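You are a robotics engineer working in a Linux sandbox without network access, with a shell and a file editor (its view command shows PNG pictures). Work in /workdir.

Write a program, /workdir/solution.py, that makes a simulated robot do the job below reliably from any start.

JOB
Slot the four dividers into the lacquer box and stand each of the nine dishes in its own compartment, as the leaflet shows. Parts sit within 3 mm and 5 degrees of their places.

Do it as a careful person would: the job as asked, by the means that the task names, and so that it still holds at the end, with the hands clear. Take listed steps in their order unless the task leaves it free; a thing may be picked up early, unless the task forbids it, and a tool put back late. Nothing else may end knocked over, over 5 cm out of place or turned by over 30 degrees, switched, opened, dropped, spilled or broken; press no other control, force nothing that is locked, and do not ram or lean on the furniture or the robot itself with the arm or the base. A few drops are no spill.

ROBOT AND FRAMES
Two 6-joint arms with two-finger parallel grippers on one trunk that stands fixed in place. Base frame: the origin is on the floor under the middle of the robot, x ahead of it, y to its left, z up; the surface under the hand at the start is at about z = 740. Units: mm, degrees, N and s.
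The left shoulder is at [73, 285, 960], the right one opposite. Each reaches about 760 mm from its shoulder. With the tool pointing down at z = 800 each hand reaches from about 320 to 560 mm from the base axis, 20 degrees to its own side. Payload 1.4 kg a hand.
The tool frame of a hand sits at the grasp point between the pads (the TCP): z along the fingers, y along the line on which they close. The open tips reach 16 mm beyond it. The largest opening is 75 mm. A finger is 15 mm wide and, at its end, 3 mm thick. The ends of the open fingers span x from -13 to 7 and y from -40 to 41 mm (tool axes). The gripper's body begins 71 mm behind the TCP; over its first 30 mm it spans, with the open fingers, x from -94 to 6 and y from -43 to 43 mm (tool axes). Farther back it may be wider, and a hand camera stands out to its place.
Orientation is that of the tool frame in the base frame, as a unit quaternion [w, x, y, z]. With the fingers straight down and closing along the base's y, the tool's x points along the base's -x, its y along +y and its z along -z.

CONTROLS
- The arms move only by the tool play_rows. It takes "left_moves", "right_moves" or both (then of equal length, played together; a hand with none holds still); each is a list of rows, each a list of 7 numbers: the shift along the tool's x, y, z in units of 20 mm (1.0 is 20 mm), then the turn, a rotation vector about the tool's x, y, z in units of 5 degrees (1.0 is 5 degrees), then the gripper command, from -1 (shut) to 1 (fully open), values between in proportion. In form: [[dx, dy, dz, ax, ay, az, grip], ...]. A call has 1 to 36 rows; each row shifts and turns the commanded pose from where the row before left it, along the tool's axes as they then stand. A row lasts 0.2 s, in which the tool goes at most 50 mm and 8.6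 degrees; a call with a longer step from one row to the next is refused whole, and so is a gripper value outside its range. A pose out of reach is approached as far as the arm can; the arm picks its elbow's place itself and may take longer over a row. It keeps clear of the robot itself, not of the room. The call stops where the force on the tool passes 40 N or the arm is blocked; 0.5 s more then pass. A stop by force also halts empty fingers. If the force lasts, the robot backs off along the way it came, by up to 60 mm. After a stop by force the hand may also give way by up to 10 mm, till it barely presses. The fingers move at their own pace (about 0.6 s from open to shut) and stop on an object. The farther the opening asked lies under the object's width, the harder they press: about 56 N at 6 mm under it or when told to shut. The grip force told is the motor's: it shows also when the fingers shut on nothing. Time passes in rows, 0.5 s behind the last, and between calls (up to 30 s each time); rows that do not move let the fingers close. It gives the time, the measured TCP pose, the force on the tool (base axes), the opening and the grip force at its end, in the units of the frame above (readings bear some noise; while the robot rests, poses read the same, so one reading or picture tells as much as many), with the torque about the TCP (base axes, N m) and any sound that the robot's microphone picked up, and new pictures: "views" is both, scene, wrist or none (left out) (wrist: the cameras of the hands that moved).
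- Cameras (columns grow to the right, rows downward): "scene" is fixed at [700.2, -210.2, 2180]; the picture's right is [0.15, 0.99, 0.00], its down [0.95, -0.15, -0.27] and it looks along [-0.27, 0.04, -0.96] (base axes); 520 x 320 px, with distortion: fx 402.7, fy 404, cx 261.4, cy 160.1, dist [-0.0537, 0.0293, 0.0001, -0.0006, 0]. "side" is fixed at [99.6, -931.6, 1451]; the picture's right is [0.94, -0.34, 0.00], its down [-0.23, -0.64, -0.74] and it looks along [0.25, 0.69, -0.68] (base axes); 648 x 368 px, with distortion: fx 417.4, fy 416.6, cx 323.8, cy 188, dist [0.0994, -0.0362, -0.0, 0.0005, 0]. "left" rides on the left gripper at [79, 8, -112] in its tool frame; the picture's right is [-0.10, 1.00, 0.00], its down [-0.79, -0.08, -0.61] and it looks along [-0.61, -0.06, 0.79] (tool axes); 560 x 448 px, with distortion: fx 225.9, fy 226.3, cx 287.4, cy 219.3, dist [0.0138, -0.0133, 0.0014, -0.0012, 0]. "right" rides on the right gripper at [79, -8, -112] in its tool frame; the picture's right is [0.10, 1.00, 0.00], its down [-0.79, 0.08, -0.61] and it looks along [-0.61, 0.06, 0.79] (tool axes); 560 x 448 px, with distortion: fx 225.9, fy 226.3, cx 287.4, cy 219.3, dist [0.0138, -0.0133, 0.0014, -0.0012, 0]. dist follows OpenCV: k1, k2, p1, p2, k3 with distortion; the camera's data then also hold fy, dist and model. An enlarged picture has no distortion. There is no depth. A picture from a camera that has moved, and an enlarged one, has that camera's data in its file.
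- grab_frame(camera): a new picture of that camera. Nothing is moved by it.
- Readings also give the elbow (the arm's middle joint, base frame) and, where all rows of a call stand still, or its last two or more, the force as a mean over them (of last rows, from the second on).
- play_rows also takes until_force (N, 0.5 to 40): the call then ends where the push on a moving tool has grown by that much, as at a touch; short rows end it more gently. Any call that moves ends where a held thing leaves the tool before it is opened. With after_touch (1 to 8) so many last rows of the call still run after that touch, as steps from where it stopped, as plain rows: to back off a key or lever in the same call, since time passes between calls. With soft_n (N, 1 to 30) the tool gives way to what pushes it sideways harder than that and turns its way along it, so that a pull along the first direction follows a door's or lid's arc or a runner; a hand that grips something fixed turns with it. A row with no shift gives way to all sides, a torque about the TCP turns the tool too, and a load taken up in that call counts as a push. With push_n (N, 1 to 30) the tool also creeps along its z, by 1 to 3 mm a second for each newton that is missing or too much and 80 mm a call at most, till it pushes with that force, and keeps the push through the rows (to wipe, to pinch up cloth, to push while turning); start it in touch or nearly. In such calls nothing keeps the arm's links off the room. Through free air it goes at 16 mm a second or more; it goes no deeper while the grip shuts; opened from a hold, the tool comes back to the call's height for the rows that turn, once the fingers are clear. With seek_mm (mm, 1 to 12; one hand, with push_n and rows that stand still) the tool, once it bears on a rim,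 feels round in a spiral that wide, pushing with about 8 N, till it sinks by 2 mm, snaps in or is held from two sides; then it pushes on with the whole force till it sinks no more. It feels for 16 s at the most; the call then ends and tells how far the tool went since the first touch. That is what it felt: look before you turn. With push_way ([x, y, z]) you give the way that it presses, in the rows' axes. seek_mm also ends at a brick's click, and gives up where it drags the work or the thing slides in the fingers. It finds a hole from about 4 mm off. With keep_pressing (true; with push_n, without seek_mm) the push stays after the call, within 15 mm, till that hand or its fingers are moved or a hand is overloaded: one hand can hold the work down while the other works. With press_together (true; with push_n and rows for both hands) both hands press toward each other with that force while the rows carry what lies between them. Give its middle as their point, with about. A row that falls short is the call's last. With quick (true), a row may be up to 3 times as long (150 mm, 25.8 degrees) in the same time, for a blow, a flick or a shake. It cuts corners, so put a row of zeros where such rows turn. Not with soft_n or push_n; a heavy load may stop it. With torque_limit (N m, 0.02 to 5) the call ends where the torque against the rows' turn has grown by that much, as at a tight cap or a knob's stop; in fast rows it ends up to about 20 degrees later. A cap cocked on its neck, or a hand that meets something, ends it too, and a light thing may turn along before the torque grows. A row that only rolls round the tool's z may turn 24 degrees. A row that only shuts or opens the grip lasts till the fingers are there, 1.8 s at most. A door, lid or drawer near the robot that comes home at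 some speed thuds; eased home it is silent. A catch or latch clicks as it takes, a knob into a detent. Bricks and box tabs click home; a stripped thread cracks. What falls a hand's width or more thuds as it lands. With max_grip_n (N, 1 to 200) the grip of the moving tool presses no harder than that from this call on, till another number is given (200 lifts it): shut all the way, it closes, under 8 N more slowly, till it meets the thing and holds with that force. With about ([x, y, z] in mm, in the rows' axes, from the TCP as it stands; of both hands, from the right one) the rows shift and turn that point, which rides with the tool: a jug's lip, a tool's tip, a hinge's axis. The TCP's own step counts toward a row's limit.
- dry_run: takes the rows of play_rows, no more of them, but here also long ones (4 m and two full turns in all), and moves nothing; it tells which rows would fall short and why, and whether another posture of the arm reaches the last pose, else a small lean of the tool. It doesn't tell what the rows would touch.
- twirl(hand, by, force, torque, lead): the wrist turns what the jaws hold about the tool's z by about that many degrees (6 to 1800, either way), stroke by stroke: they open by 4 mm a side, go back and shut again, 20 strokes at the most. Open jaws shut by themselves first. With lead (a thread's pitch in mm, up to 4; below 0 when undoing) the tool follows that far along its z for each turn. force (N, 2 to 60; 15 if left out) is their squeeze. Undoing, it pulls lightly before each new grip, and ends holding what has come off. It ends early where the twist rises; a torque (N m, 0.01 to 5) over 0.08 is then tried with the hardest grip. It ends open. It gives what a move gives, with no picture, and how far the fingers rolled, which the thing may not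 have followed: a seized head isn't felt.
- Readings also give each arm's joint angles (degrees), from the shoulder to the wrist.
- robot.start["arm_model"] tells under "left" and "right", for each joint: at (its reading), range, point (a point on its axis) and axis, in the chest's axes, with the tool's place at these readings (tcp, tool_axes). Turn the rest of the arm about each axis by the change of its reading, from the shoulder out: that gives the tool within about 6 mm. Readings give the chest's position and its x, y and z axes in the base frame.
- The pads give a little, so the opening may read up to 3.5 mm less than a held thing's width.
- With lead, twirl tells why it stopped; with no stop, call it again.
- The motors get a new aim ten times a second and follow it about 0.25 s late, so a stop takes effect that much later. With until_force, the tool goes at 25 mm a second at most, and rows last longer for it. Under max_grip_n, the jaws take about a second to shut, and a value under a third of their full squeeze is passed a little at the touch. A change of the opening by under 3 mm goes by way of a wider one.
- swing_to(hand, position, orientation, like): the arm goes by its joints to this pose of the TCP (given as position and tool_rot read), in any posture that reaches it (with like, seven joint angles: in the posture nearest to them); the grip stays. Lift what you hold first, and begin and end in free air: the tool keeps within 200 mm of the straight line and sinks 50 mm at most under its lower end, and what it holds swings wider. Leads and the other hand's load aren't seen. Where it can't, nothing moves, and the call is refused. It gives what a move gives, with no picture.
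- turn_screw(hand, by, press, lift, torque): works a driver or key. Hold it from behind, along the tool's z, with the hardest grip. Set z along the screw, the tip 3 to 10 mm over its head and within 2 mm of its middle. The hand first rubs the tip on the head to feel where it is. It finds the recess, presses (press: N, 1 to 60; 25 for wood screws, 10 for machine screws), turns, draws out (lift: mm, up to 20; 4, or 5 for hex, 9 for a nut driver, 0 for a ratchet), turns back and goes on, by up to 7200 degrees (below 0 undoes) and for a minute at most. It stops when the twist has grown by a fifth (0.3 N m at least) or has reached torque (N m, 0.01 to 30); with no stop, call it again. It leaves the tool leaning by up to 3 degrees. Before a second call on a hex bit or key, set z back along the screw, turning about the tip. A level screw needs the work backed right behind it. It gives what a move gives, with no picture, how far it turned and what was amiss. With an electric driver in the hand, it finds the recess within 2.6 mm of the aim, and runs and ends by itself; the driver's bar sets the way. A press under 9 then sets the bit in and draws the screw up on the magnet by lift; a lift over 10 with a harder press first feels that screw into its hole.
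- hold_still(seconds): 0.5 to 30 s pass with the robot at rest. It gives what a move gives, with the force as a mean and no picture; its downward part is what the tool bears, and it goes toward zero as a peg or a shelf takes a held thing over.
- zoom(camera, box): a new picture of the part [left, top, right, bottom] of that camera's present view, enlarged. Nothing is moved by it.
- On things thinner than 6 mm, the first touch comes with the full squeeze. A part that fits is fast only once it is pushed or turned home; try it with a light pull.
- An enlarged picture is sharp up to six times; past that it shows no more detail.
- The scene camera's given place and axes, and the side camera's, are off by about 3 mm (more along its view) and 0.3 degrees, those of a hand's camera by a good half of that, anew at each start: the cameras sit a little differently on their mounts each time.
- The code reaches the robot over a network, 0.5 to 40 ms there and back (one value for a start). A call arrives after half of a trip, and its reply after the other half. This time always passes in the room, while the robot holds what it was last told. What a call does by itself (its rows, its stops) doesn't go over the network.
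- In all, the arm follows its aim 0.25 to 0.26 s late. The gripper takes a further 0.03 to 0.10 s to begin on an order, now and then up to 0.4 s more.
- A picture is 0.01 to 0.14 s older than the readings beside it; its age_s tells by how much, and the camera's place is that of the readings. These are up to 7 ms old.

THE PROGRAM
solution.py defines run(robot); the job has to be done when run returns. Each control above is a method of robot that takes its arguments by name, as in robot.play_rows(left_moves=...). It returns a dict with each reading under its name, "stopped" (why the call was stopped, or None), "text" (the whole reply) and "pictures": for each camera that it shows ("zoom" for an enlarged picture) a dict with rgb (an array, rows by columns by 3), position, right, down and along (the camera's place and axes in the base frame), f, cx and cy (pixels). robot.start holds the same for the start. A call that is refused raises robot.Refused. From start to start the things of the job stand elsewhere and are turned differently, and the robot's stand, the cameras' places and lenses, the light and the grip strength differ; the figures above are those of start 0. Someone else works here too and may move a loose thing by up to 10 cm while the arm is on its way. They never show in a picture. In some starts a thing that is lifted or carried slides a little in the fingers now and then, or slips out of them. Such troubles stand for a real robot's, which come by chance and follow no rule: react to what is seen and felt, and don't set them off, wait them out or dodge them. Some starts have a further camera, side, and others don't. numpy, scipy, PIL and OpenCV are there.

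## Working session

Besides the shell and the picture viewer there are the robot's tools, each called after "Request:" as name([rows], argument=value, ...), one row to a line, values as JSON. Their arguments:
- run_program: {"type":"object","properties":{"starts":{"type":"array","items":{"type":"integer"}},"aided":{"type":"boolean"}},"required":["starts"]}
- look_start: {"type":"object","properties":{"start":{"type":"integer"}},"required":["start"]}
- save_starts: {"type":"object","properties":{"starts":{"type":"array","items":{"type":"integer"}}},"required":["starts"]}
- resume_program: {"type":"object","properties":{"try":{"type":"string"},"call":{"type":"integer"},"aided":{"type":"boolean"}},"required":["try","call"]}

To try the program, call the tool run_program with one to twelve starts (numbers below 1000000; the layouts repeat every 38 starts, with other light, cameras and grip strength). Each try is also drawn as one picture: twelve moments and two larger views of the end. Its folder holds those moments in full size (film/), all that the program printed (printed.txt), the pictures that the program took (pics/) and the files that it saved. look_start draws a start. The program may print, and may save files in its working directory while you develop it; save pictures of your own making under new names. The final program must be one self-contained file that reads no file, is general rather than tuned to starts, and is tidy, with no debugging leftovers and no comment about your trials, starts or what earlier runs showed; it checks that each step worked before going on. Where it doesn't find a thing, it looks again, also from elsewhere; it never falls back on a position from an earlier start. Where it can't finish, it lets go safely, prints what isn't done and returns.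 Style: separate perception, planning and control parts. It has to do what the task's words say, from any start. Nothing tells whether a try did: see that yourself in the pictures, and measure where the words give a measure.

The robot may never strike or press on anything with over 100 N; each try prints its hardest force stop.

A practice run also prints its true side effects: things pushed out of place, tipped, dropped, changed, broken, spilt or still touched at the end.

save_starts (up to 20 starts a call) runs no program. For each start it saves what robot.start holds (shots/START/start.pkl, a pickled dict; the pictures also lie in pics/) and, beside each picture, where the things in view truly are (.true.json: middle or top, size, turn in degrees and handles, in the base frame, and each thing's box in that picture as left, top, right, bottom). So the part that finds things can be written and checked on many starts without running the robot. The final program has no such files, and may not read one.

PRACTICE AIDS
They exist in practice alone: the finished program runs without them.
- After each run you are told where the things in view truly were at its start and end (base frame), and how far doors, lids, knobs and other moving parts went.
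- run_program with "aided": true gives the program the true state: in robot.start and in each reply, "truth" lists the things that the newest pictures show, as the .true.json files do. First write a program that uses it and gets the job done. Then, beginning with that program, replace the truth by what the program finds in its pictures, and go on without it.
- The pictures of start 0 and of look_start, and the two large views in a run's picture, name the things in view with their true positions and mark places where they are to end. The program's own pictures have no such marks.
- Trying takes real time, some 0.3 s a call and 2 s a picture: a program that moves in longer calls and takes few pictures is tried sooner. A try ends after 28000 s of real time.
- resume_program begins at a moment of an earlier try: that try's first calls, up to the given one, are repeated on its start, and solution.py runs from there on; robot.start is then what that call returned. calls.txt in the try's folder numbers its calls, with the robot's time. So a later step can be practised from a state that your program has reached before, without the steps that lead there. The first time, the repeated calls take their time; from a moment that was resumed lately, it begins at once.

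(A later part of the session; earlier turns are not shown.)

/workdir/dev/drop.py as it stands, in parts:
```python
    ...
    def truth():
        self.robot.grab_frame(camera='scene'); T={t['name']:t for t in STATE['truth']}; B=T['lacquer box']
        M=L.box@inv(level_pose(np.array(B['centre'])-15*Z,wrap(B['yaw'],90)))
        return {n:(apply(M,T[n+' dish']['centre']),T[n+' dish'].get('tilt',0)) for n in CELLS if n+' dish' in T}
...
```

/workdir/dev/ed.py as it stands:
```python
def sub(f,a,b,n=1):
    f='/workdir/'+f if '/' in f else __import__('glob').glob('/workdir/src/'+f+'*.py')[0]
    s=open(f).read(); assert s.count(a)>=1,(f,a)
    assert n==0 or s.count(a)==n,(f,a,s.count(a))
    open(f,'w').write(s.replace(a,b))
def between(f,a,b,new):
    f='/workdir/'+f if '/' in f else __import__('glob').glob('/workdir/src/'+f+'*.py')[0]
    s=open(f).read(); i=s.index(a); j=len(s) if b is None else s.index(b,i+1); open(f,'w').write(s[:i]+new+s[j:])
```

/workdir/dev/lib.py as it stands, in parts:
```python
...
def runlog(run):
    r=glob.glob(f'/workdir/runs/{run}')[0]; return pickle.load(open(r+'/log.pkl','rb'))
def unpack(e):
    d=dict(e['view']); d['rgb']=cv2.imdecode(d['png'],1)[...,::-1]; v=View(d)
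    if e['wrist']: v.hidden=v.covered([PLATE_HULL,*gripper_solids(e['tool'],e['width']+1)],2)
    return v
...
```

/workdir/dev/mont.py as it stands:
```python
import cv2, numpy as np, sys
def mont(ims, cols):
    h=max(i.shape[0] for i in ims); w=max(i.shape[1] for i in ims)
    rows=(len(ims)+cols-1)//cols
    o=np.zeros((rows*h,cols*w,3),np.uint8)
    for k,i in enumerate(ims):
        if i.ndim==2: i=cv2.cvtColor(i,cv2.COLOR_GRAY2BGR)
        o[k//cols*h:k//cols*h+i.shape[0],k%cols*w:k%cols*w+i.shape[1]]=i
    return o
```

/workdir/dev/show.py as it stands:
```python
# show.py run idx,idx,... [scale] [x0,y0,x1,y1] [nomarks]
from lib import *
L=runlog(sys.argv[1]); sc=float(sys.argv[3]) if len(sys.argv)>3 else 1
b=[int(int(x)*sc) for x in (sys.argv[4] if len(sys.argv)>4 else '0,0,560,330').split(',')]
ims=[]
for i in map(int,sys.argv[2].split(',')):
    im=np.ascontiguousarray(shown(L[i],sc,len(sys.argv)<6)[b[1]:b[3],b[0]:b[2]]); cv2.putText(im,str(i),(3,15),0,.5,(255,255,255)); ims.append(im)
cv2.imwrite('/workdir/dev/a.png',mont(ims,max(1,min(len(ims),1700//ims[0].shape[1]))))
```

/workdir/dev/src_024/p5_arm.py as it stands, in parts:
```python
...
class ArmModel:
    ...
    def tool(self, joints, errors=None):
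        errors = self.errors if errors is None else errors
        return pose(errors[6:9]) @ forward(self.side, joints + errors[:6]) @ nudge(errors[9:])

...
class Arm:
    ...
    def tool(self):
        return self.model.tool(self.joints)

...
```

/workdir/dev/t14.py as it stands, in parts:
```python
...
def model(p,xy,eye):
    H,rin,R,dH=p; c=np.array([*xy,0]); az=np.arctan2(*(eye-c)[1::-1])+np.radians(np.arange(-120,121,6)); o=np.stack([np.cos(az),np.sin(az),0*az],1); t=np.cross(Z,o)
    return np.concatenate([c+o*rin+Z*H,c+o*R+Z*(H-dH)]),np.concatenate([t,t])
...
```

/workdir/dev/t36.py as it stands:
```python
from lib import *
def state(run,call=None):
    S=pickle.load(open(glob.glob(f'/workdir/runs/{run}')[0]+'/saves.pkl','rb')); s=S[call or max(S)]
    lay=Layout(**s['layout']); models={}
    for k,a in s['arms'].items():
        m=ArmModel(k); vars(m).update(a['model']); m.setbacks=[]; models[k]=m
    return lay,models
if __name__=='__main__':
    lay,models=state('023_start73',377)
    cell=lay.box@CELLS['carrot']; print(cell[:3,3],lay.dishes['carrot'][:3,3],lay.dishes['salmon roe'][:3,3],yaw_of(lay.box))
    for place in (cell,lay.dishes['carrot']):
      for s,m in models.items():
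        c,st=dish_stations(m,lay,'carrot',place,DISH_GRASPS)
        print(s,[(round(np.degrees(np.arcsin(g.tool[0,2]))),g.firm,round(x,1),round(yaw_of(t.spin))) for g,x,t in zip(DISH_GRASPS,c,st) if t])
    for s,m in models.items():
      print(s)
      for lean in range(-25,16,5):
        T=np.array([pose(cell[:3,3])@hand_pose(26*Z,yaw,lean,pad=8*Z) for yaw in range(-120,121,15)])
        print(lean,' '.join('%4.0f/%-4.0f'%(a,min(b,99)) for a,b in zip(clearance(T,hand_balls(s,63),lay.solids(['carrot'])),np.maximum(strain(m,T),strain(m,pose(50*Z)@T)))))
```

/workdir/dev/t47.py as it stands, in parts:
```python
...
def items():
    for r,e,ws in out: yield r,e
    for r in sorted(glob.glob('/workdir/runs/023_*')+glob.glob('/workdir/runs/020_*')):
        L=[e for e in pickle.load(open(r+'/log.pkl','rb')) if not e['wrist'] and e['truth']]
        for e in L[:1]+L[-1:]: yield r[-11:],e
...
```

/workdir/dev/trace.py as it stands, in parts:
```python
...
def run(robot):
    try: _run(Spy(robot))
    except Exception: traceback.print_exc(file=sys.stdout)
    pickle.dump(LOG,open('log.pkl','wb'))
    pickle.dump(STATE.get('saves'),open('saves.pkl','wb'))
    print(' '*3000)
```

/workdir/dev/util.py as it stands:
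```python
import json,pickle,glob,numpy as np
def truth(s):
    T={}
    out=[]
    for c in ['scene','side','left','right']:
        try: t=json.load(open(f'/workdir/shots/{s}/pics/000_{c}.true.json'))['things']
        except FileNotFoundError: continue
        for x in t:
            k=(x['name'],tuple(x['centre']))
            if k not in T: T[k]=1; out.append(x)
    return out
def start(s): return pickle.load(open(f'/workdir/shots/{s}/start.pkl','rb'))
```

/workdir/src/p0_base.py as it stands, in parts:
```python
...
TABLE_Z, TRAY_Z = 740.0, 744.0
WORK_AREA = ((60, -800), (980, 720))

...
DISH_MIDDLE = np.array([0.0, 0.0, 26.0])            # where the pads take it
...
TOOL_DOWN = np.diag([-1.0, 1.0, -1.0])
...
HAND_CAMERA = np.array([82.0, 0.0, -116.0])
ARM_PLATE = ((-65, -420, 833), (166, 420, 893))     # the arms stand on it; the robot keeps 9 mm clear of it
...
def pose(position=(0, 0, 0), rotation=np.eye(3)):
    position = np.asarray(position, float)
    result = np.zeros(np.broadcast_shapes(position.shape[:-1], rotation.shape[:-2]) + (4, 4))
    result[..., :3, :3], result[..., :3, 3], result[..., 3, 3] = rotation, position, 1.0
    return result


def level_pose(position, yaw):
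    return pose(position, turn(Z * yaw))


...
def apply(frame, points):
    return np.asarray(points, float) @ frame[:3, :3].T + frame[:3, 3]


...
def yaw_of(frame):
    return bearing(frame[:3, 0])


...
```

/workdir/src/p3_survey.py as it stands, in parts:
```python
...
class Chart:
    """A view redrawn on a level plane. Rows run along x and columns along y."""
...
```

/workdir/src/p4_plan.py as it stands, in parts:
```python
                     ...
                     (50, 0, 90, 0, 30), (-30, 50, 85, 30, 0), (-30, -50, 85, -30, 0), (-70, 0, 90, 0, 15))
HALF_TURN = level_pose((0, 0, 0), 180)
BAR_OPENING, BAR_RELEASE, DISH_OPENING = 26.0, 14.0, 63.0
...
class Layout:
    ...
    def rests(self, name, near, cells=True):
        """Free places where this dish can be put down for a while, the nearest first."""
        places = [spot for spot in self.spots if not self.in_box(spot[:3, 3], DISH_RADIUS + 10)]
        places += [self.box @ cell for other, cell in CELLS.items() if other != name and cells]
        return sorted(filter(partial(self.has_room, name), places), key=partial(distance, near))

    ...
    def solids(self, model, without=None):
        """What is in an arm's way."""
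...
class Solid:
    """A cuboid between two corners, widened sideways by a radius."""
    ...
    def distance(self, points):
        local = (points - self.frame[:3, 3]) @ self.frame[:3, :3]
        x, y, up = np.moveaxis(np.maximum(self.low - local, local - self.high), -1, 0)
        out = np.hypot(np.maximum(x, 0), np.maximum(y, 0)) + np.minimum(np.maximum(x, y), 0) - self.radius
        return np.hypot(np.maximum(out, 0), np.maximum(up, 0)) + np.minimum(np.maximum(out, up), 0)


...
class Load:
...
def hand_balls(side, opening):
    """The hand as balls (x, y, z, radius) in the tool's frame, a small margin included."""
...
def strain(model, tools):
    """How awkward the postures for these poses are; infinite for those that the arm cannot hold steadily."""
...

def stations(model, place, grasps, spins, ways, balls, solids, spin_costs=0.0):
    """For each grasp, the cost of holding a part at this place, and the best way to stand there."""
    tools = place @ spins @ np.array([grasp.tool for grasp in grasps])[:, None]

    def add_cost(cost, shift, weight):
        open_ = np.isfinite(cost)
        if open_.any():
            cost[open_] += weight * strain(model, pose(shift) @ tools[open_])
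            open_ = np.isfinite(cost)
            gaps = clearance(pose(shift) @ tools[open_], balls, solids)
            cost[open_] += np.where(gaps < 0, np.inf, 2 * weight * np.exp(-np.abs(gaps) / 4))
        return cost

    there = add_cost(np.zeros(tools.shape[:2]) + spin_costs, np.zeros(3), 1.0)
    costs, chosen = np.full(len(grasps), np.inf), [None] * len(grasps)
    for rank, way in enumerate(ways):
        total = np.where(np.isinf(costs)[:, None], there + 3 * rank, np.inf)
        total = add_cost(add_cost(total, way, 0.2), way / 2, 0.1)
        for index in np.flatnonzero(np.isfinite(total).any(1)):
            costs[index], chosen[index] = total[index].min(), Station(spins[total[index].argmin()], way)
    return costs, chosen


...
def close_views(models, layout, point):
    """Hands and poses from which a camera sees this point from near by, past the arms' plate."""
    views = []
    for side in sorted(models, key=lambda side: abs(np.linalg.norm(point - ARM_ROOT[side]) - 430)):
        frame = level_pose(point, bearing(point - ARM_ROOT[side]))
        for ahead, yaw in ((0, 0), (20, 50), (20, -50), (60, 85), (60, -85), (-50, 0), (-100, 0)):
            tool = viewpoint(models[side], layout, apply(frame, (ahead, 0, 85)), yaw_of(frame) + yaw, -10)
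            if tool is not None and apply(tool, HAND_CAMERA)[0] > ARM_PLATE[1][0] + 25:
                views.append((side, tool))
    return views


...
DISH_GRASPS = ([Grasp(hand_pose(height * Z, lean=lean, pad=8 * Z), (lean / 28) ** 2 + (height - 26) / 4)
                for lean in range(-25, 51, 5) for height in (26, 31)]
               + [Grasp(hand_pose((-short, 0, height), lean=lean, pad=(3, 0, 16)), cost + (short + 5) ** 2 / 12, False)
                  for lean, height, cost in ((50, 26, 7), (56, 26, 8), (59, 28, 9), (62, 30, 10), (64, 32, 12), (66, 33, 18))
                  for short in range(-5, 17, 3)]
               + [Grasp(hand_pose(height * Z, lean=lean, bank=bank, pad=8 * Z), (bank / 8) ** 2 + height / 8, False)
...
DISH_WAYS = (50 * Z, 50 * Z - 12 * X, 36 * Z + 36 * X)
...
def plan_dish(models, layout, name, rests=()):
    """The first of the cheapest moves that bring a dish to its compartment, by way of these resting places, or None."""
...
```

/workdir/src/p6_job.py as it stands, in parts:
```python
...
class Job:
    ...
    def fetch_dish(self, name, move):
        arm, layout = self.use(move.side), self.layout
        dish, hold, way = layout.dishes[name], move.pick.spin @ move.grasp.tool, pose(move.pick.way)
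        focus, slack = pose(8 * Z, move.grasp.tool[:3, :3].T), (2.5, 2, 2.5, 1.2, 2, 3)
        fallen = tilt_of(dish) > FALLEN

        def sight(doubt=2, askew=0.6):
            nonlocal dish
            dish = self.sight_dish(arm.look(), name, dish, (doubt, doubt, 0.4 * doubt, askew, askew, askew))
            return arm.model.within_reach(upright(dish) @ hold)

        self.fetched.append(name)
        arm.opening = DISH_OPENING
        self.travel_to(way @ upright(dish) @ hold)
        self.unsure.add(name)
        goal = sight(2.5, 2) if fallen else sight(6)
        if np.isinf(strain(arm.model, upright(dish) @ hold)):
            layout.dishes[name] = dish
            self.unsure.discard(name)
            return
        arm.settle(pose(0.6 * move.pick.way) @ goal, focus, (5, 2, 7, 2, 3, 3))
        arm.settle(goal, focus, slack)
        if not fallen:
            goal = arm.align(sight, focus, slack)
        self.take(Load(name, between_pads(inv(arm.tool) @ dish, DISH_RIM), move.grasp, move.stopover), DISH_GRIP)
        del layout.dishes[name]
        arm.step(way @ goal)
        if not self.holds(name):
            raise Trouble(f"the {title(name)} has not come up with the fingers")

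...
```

```bash
cd /workdir/dev; cat > t51.py <<'E'
from t36 import *
def screened(model, tools, point):
    cameras = tools[..., :3, :3] @ HAND_CAMERA + tools[..., :3, 3]
    return Solid(model.base, *ARM_PLATE).distance(np.linspace(cameras, point, 12)).min(0)
lay,models=state('027_start53',473)
m=models['right']; print(m.base[:3,3], lay.dishes['chestnut'][:3,3])
for x in (160,170,177,190,205,220):
    d=pose((x+m.base[0,3],-268,742)); lay.dishes['chestnut']=d
    print('x',x)
    for s,m in models.items():
        out=[]
        for g in DISH_GRASPS:
            for yaw in range(-120,121,10):
                sp=level_pose((0,0,0),yaw)
                T=d@sp@g.tool
                if not np.isfinite(strain(m,T)): continue
                c,st=stations(m,d,[g],np.array([sp]),DISH_WAYS,hand_balls(s,63),lay.solids(m,'chestnut'))
                if st[0]: out.append((round(c[0]*.6+g.cost,1),round(np.degrees(np.arcsin(g.tool[0,2]))),round(np.degrees(np.arcsin(g.tool[2,1]))),g.firm,yaw,int(screened(m,T,apply(d,DISH_MIDDLE))),int(screened(m,pose(st[0].way)@T,apply(d,DISH_MIDDLE))),int(st[0].way[0])))
        out.sort(); print(' ',s,len(out),[tuple(map(float,o)) for o in out[:2]],'| clear',[tuple(map(float,o)) for o in out if min(o[5:7])>8][:3])
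    m=models['right']
E
python3 t51.py
```

```text
[-2.8  10.13 -0.  ] [ 177.98 -267.11  742.  ]
x 160
  right 13 [(6.5, -25.0, 0.0, 1.0, 0.0, -19.0, 0.0, 36.0), (7.3, -40.0, 0.0, 0.0, -10.0, 1.0, 13.0, 36.0)] | clear []
  left 0 [] | clear []
x 170
  right 31 [(6.0, -25.0, 0.0, 1.0, 0.0, -11.0, 9.0, 36.0), (6.2, -25.0, 0.0, 1.0, 10.0, -11.0, 9.0, 36.0)] | clear [(7.3, -40.0, 0.0, 0.0, -20.0, 11.0, 22.0, 36.0), (7.3, -40.0, 0.0, 0.0, -10.0, 11.0, 23.0, 36.0), (7.3, -40.0, 0.0, 0.0, 0.0, 11.0, 23.0, 36.0)]
  left 0 [] | clear []
x 177
  right 60 [(2.0, -25.0, 0.0, 1.0, 0.0, -4.0, 0.0, 0.0), (3.8, -40.0, 0.0, 0.0, 0.0, 18.0, 17.0, 0.0)] | clear [(3.8, -40.0, 0.0, 0.0, 0.0, 18.0, 17.0, 0.0), (4.6, -40.0, 0.0, 0.0, 0.0, 18.0, 17.0, 0.0), (7.3, -40.0, 0.0, 0.0, -20.0, 18.0, 28.0, 36.0)]
  left 0 [] | clear []
x 190
  right 116 [(1.1, -25.0, 0.0, 1.0, -10.0, 6.0, 10.0, 0.0), (1.1, -25.0, 0.0, 1.0, 0.0, 6.0, 10.0, 0.0)] | clear [(3.6, -30.0, 0.0, 0.0, 0.0, 16.0, 18.0, 0.0), (3.6, -30.0, 0.0, 0.0, 10.0, 16.0, 18.0, 0.0), (3.7, -40.0, 0.0, 0.0, -10.0, 31.0, 30.0, 0.0)]
  left 1 [(15.5, -20.0, -20.0, 0.0, 10.0, -13.0, -5.0, 0.0)] | clear []
x 205
  right 183 [(0.9, -25.0, 0.0, 1.0, 20.0, 22.0, 25.0, 0.0), (1.0, -25.0, 0.0, 1.0, -10.0, 21.0, 25.0, 0.0)] | clear [(0.9, -25.0, 0.0, 1.0, 20.0, 22.0, 25.0, 0.0), (1.0, -25.0, 0.0, 1.0, -10.0, 21.0, 25.0, 0.0), (1.0, -25.0, 0.0, 1.0, 0.0, 20.0, 25.0, 0.0)]
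  left 3 [(13.0, -20.0, -20.0, 0.0, 20.0, -6.0, 0.0, 0.0), (13.5, -30.0, -20.0, 0.0, 20.0, 11.0, 15.0, 0.0)] | clear [(13.5, -30.0, -20.0, 0.0, 20.0, 11.0, 15.0, 0.0)]
x 220
  right 247 [(0.6, -20.0, 0.0, 1.0, 20.0, 25.0, 33.0, 0.0), (0.6, -20.0, 0.0, 1.0, 30.0, 27.0, 34.0, 0.0)] | clear [(0.6, -20.0, 0.0, 1.0, 20.0, 25.0, 33.0, 0.0), (0.6, -20.0, 0.0, 1.0, 30.0, 27.0, 34.0, 0.0), (0.6, -20.0, 0.0, 1.0, 40.0, 30.0, 37.0, 0.0)]
  left 5 [(12.0, -20.0, -20.0, 0.0, 30.0, 2.0, 12.0, 0.0), (13.3, -20.0, -20.0, 0.0, 20.0, 6.0, 15.0, 0.0)] | clear [(14.4, -30.0, -20.0, 0.0, 20.0, 24.0, 30.0, 0.0), (14.8, -30.0, -20.0, 0.0, 20.0, 25.0, 30.0, 0.0)]
```

```bash
cd /workdir/dev; cat > t50.py <<'E'
from lib import *
D=[];B=[]
for s in range(38):
    for t in util.truth(s):
        c=t['centre']; n=t['name']
        if 'dish' in n: D.append((*c[:2],s))
        if n.endswith('divider'): B.append((*c[:2],s))
D=np.array(D);B=np.array(B)
for A in D,B:
    for k in (0,1): o=A[np.argsort(A[:,k])]; print(o[:3].tolist(),o[-3:].tolist())
ims=[]
for s in (53,45,50,73):
    v=unpack(runlog('027_start%d'%s)[0]); c=Chart(v,740,4.0,(0,-1000),(1100,900)); im=np.ascontiguousarray(c.rgb[::-1,::-1,::-1].astype(np.uint8))
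    for y in (-800,-700,600,720): cv2.line(im,(int((900-y)/4),0),(int((900-y)/4),275),(0,255,0),1)
    ims.append(im)
cv2.imwrite('a.png',np.vstack([np.hstack(ims[:2]),np.hstack(ims[2:])]))
E
python3 t50.py
```

```text
[[177.0, -268.0, 15.0], [205.0, -291.0, 23.0], [228.0, -489.0, 15.0]] [[787.0, -362.0, 7.0], [793.0, -356.0, 28.0], [801.0, -270.0, 12.0]]
[[403.0, -603.0, 20.0], [432.0, -586.0, 9.0], [320.0, -578.0, 0.0]] [[596.0, 47.0, 36.0], [545.0, 96.0, 23.0], [491.0, 104.0, 35.0]]
[[346.0, 212.0, 31.0], [347.0, 262.0, 31.0], [348.0, 312.0, 31.0]] [[571.0, 368.0, 32.0], [571.0, 318.0, 32.0], [572.0, 268.0, 32.0]]
[[415.0, 110.0, 33.0], [463.0, 115.0, 9.0], [410.0, 118.0, 0.0]] [[403.0, 415.0, 23.0], [518.0, 418.0, 17.0], [570.0, 418.0, 32.0]]
```

View /workdir/dev/a.png

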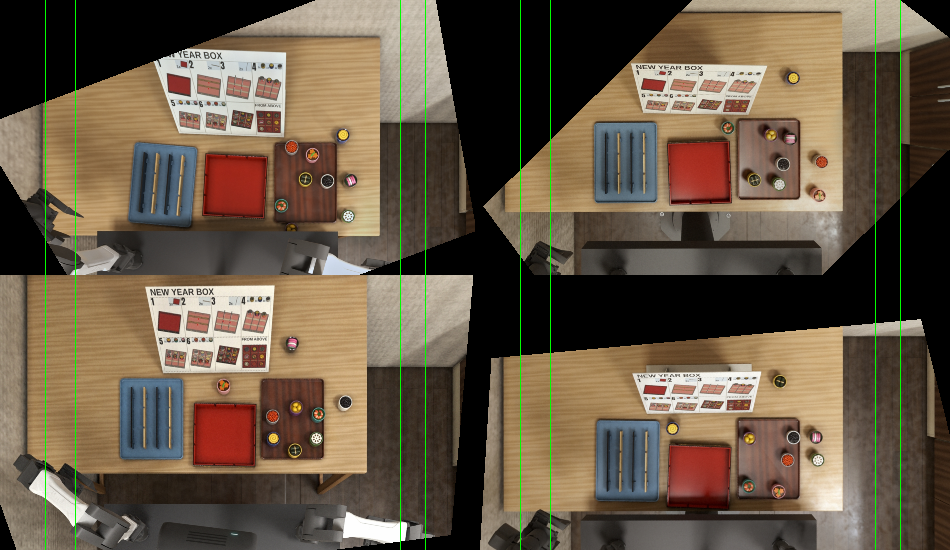

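```bash
cd /workdir/dev; python3 - <<'E'
from ed import *
sub('p0',"WORK_AREA = ((60, -800), (980, 720))","WORK_AREA = ((60, -720), (980, 620))")
sub('p4','''def stations(model, place,''','''def screened(model, tools, points):
    """Whether the arms' plate is in the way, or nearly, when the hand's camera looks from these poses at these points."""
    cameras = tools[..., :3, :3] @ HAND_CAMERA + tools[..., :3, 3]
    return Solid(model.base, *ARM_PLATE).distance(np.linspace(cameras, points, 12)).min(0) < 8


def stations(model, place,''')
sub('p4','''        total = add_cost(add_cost(total, way, 0.2), way / 2, 0.1)
''','''        total = add_cost(add_cost(total, way, 0.2), way / 2, 0.1)
        left = tools[np.isfinite(total)]
        total[np.isfinite(total)] += np.where(screened(model, pose(way) @ left, left[:, :3, 3]), np.inf, 0)
''')
sub('p4','''((0, 0), (20, 50), (20, -50), (60, 85), (60, -85), (-50, 0), (-100, 0)):''','''((0, 0), (20, 50), (20, -50), (60, 85), (60, -85), (100, 85), (100, -85), (-50, 0), (-100, 0)):''')
sub('p4','''apply(tool, HAND_CAMERA)[0] > ARM_PLATE[1][0] + 25:''','''not screened(models[side], pose(-20 * X) @ tool, point - 20 * X):''')
sub('p6','''        if not fallen:
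            goal = arm.align''','''        if not (fallen or screened(arm.model, goal, goal[:3, 3])):
            goal = arm.align''')
E
cat > t52.py <<'E'
from t36 import *
lay,models=state('027_start53',473)
for x,y in [(150,-268),(165,-268),(177,-268),(177,-150),(177,-380),(177,-480),(190,-268),(205,-291),(228,-489),(300,-300),(700,-300),(800,-300)]:
    d=pose((x,y,742)); lay.dishes['chestnut']=d
    t=time.time(); m=plan_dish(models,lay,'chestnut'); t1=time.time()-t; m2=plan_dish(models,lay,'chestnut',lay.rests('chestnut',d)[:45]); t2=time.time()-t
    f=lambda m: m and (m.side,round(np.degrees(np.arcsin(m.grasp.tool[0,2]))),round(float(m.cost),1),m.grasp.firm,round(yaw_of(m.pick.spin)),m.pick.way,None if m.stopover is None else m.stopover[:2,3])
    print(x,y,f(m),f(m2),'%.1f %.1f'%(t1,t2))
    print('    views',[(s[0],round(yaw_of(t@pose(rotation=TOOL_DOWN))),*t[:2,3].round().tolist()) for s,t in close_views(models,lay,apply(d,DISH_MIDDLE))][:3])
E
python3 t52.py
```

```text
150 -268 None ('right', -40, 24.2, False, 0, array([36.,  0., 36.]), array([ 264., -312.])) 0.9 18.3
    views []
165 -268 ('right', -25, 15.9, True, 0, array([36.,  0., 36.]), None) ('right', -25, 15.9, True, 0, array([36.,  0., 36.]), None) 0.9 18.6
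    views [('r', 102, 261.0, -239.0)]
177 -268 ('right', -20, 14.5, True, 10, array([36.,  0., 36.]), None) ('right', -20, 14.5, True, 10, array([36.,  0., 36.]), None) 0.9 19.8
    views [('r', 100, 273.0, -242.0), ('r', -70, 273.0, -242.0)]
177 -150 ('right', -20, 14.4, True, 10, array([36.,  0., 36.]), None) ('right', -20, 14.4, True, 10, array([36.,  0., 36.]), None) 1.4 21.0
    views []
177 -380 ('right', -15, 14.6, True, -20, array([36.,  0., 36.]), None) ('right', -15, 14.6, True, -20, array([36.,  0., 36.]), None) 0.9 22.5
    views [('r', 51, 260.0, -436.0), ('r', -119, 260.0, -436.0)]
177 -480 ('right', 5, 7.2, True, -20, array([ 0.,  0., 50.]), None) ('right', 5, 7.2, True, -20, array([ 0.,  0., 50.]), None) 0.9 22.5
    views [('r', -57, 177.0, -480.0), ('r', -7, 188.0, -497.0), ('r', -107, 188.0, -497.0)]
190 -268 ('right', -20, 10.7, True, 0, array([ 0.,  0., 50.]), None) ('right', -20, 10.7, True, 0, array([ 0.,  0., 50.]), None) 1.2 27.5
    views [('r', -71, 248.0, -254.0), ('r', 99, 287.0, -244.0), ('r', -71, 287.0, -244.0)]
205 -291 ('right', -15, 10.1, True, 10, array([ 0.,  0., 50.]), None) ('right', -15, 10.1, True, 10, array([ 0.,  0., 50.]), None) 1.5 28.4
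    views [('r', 89, 265.0, -287.0), ('r', -81, 265.0, -287.0), ('r', 89, 305.0, -285.0)]
228 -489 ('right', 5, 7.1, True, 50, array([ 0.,  0., 50.]), None) ('right', 5, 7.1, True, 50, array([ 0.,  0., 50.]), None) 1.5 26.7
    views [('r', -48, 228.0, -489.0), ('r', 2, 241.0, -504.0), ('r', -98, 241.0, -504.0)]
300 -300 ('right', 10, 6.3, True, -30, array([ 0.,  0., 50.]), None) ('right', 10, 6.3, True, -30, array([ 0.,  0., 50.]), None) 1.4 25.0
    views [('r', 0, 300.0, -300.0), ('r', 50, 320.0, -300.0), ('r', -50, 320.0, -300.0)]
700 -300 ('right', 45, 14.0, True, 10, array([ 0.,  0., 50.]), None) ('right', 45, 14.0, True, 10, array([ 0.,  0., 50.]), None) 1.2 24.1
    views []
800 -300 ('right', 66, 122.8, False, 0, array([ 0.,  0., 50.]), None) ('right', 66, 72.6, False, 0, array([ 0.,  0., 50.]), array([ 420., -288.])) 1.0 28.8
    views []
```

```bash
cd /workdir/dev; python3 - <<'E'
from ed import *
sub('p4','''        for ahead, yaw in ((0, 0), (20, 50), (20, -50), (60, 85), (60, -85), (100, 85), (100, -85), (-50, 0), (-100, 0)):''','''        for ahead, yaw in CLOSE_VIEWS:''')
sub('p4','''HALF_TURN = level''','''# Views of a single dish: how far beyond it the fingers hang, and how the hand is turned.
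CLOSE_VIEWS = ((0, 0), (20, 50), (20, -50), (60, 85), (60, -85), (100, 85), (100, -85), (-50, 0), (-100, 0), (-160, 0), (-220, 0))
HALF_TURN = level''')
E
cat > t52.py <<'E'
from t36 import *
lay,models=state('027_start53',473)
for y in range(300,-701,-100):
    print(y,[len(close_views(models,lay,np.array([x,y,770.]))) for x in range(170,860,40)])
import cProfile,pstats
d=lay.dishes['chestnut']
cProfile.run("plan_dish(models,lay,'chestnut',lay.rests('chestnut',d)[:10])",'/tmp/prof'); pstats.Stats('/tmp/prof').sort_stats('tottime').print_stats(5)
E
python3 t52.py | cut -c1-150
```

```text
300 [2, 4, 7, 10, 12, 14, 14, 14, 12, 9, 9, 8, 6, 5, 4, 3, 3, 2]
200 [0, 4, 8, 12, 13, 14, 15, 16, 13, 11, 8, 7, 5, 3, 2, 1, 0, 0]
100 [0, 2, 10, 12, 15, 16, 15, 16, 12, 11, 8, 7, 5, 3, 2, 1, 0, 0]
0 [0, 4, 14, 16, 14, 16, 14, 14, 14, 12, 8, 6, 4, 4, 2, 0, 0, 0]
-100 [0, 3, 9, 12, 14, 16, 15, 14, 12, 11, 8, 6, 4, 3, 2, 0, 0, 0]
-200 [0, 4, 8, 11, 13, 15, 15, 14, 11, 9, 7, 6, 5, 3, 1, 1, 0, 0]
-300 [2, 4, 7, 10, 12, 14, 14, 12, 10, 9, 8, 5, 4, 3, 2, 1, 0, 0]
-400 [2, 4, 7, 8, 10, 12, 12, 11, 8, 8, 8, 5, 5, 5, 4, 3, 2, 2]
-500 [7, 8, 8, 9, 9, 11, 9, 7, 7, 7, 7, 5, 5, 4, 3, 3, 2, 1]
-600 [9, 9, 10, 10, 9, 7, 7, 7, 7, 6, 5, 5, 4, 3, 3, 2, 1, 1]
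-700 [9, 9, 7, 7, 7, 7, 7, 6, 5, 5, 4, 4, 3, 2, 2, 1, 1, 0]
Wed Dec 23 18:34:40 2026    /tmp/prof

         130382 function calls (130276 primitive calls) in 4.658 seconds

   Ordered by: internal time
   List reduced from 217 to 5 due to restriction <5>

   ncalls  tottime  percall  cumtime  percall filename:lineno(function)
     3492    3.442    0.001    3.510    0.001 /workdir/src/p4_plan.py:84(distance)
       90    0.520    0.006    0.520    0.006 {built-in method numpy._core._multiarray_umath.c_einsum}
       90    0.411    0.005    4.492    0.050 /workdir/src/p4_plan.py:155(clearance)
     3901    0.060    0.000    0.060    0.000 {method 'reduce' of 'numpy.ufunc' objects}
       90    0.031    0.000    0.041    0.000 /workdir/src/p0_base.py:142(inverse)
```

```bash
cd /workdir/dev; cat t46.py; python3 show.py 027_start50 74,133 1; cp a.png b.png; python3 show.py 027_start53 100,101,112 1; python3 -c "
import cv2,numpy as np
a=cv2.imread('a.png');b=cv2.imread('b.png');print(a.shape,b.shape)
b=np.pad(b,((0,0),(0,a.shape[1]-b.shape[1]),(0,0)));cv2.imwrite('a.png',np.vstack([b,a]))"
```

```text
from lib import *
out=pickle.load(open('cache/fallen.pkl','rb')); MID=20*Z
for r,e,ws in out[int(sys.argv[1])::2]:
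    v=unpack(e); box=find_box(v,e['filled']); T={t['name'][:-5]:t for t in e['truth']}; B=T['lacque']
    M=box@inv(level_pose(np.array(B['centre'])-15*Z,wrap(B['yaw'],90))); P={n:apply(M,T[n]['centre']) for n in CELLS if n in T}
    D=find_dishes(v,box); G={}
    for n in P:
        c=[p for p in find_glaze(v,n) if all(np.linalg.norm((p-q)[:2])>40 for m,q in P.items() if m!=n)]
        d=[np.linalg.norm((p-P[n])[:2]).round() for p in c]
        G[n]=apply(D[n],DISH_MIDDLE) if n in D and np.linalg.norm(apply(D[n],MID)-P[n])<30 else c[int(np.argmin(d))] if d else None
        if 0 and not(d and d[0]<9 and n not in D) and not (T[n]['tilt']==0 and n in D): print(r[-2:],n,T[n]['tilt'],P[n].round(),np.array(d[:5]),len(d),'STANDING %d'%np.linalg.norm(apply(D[n],MID)-P[n]) if n in D else '')
    for k,w in enumerate(ws):
        v=unpack(w); n=w['target']
        if v.project(w['at'])[1]<40 or G[n] is None: continue
        t=time.time(); f=fit_stray_dish(v,n,G[n],747 if np.abs(apply(inv(box),G[n])[:2]).max()<122 else 742)
        if f is None: print('  ',r[-2:],k,n,'NONE',T[n]['tilt'])
        elif abs(tilt_of(f)-T[n]['tilt'])>4 or np.abs(apply(f,MID)-w['at']).max()>5: print('  ',r[-2:],k,n,'tilt %d/%d'%(tilt_of(f),T[n]['tilt']),(apply(f,MID)-w['at']).round(),'%.1fs'%(time.time()-t),flush=True)
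(330, 1680, 3) (330, 1120, 3)
```

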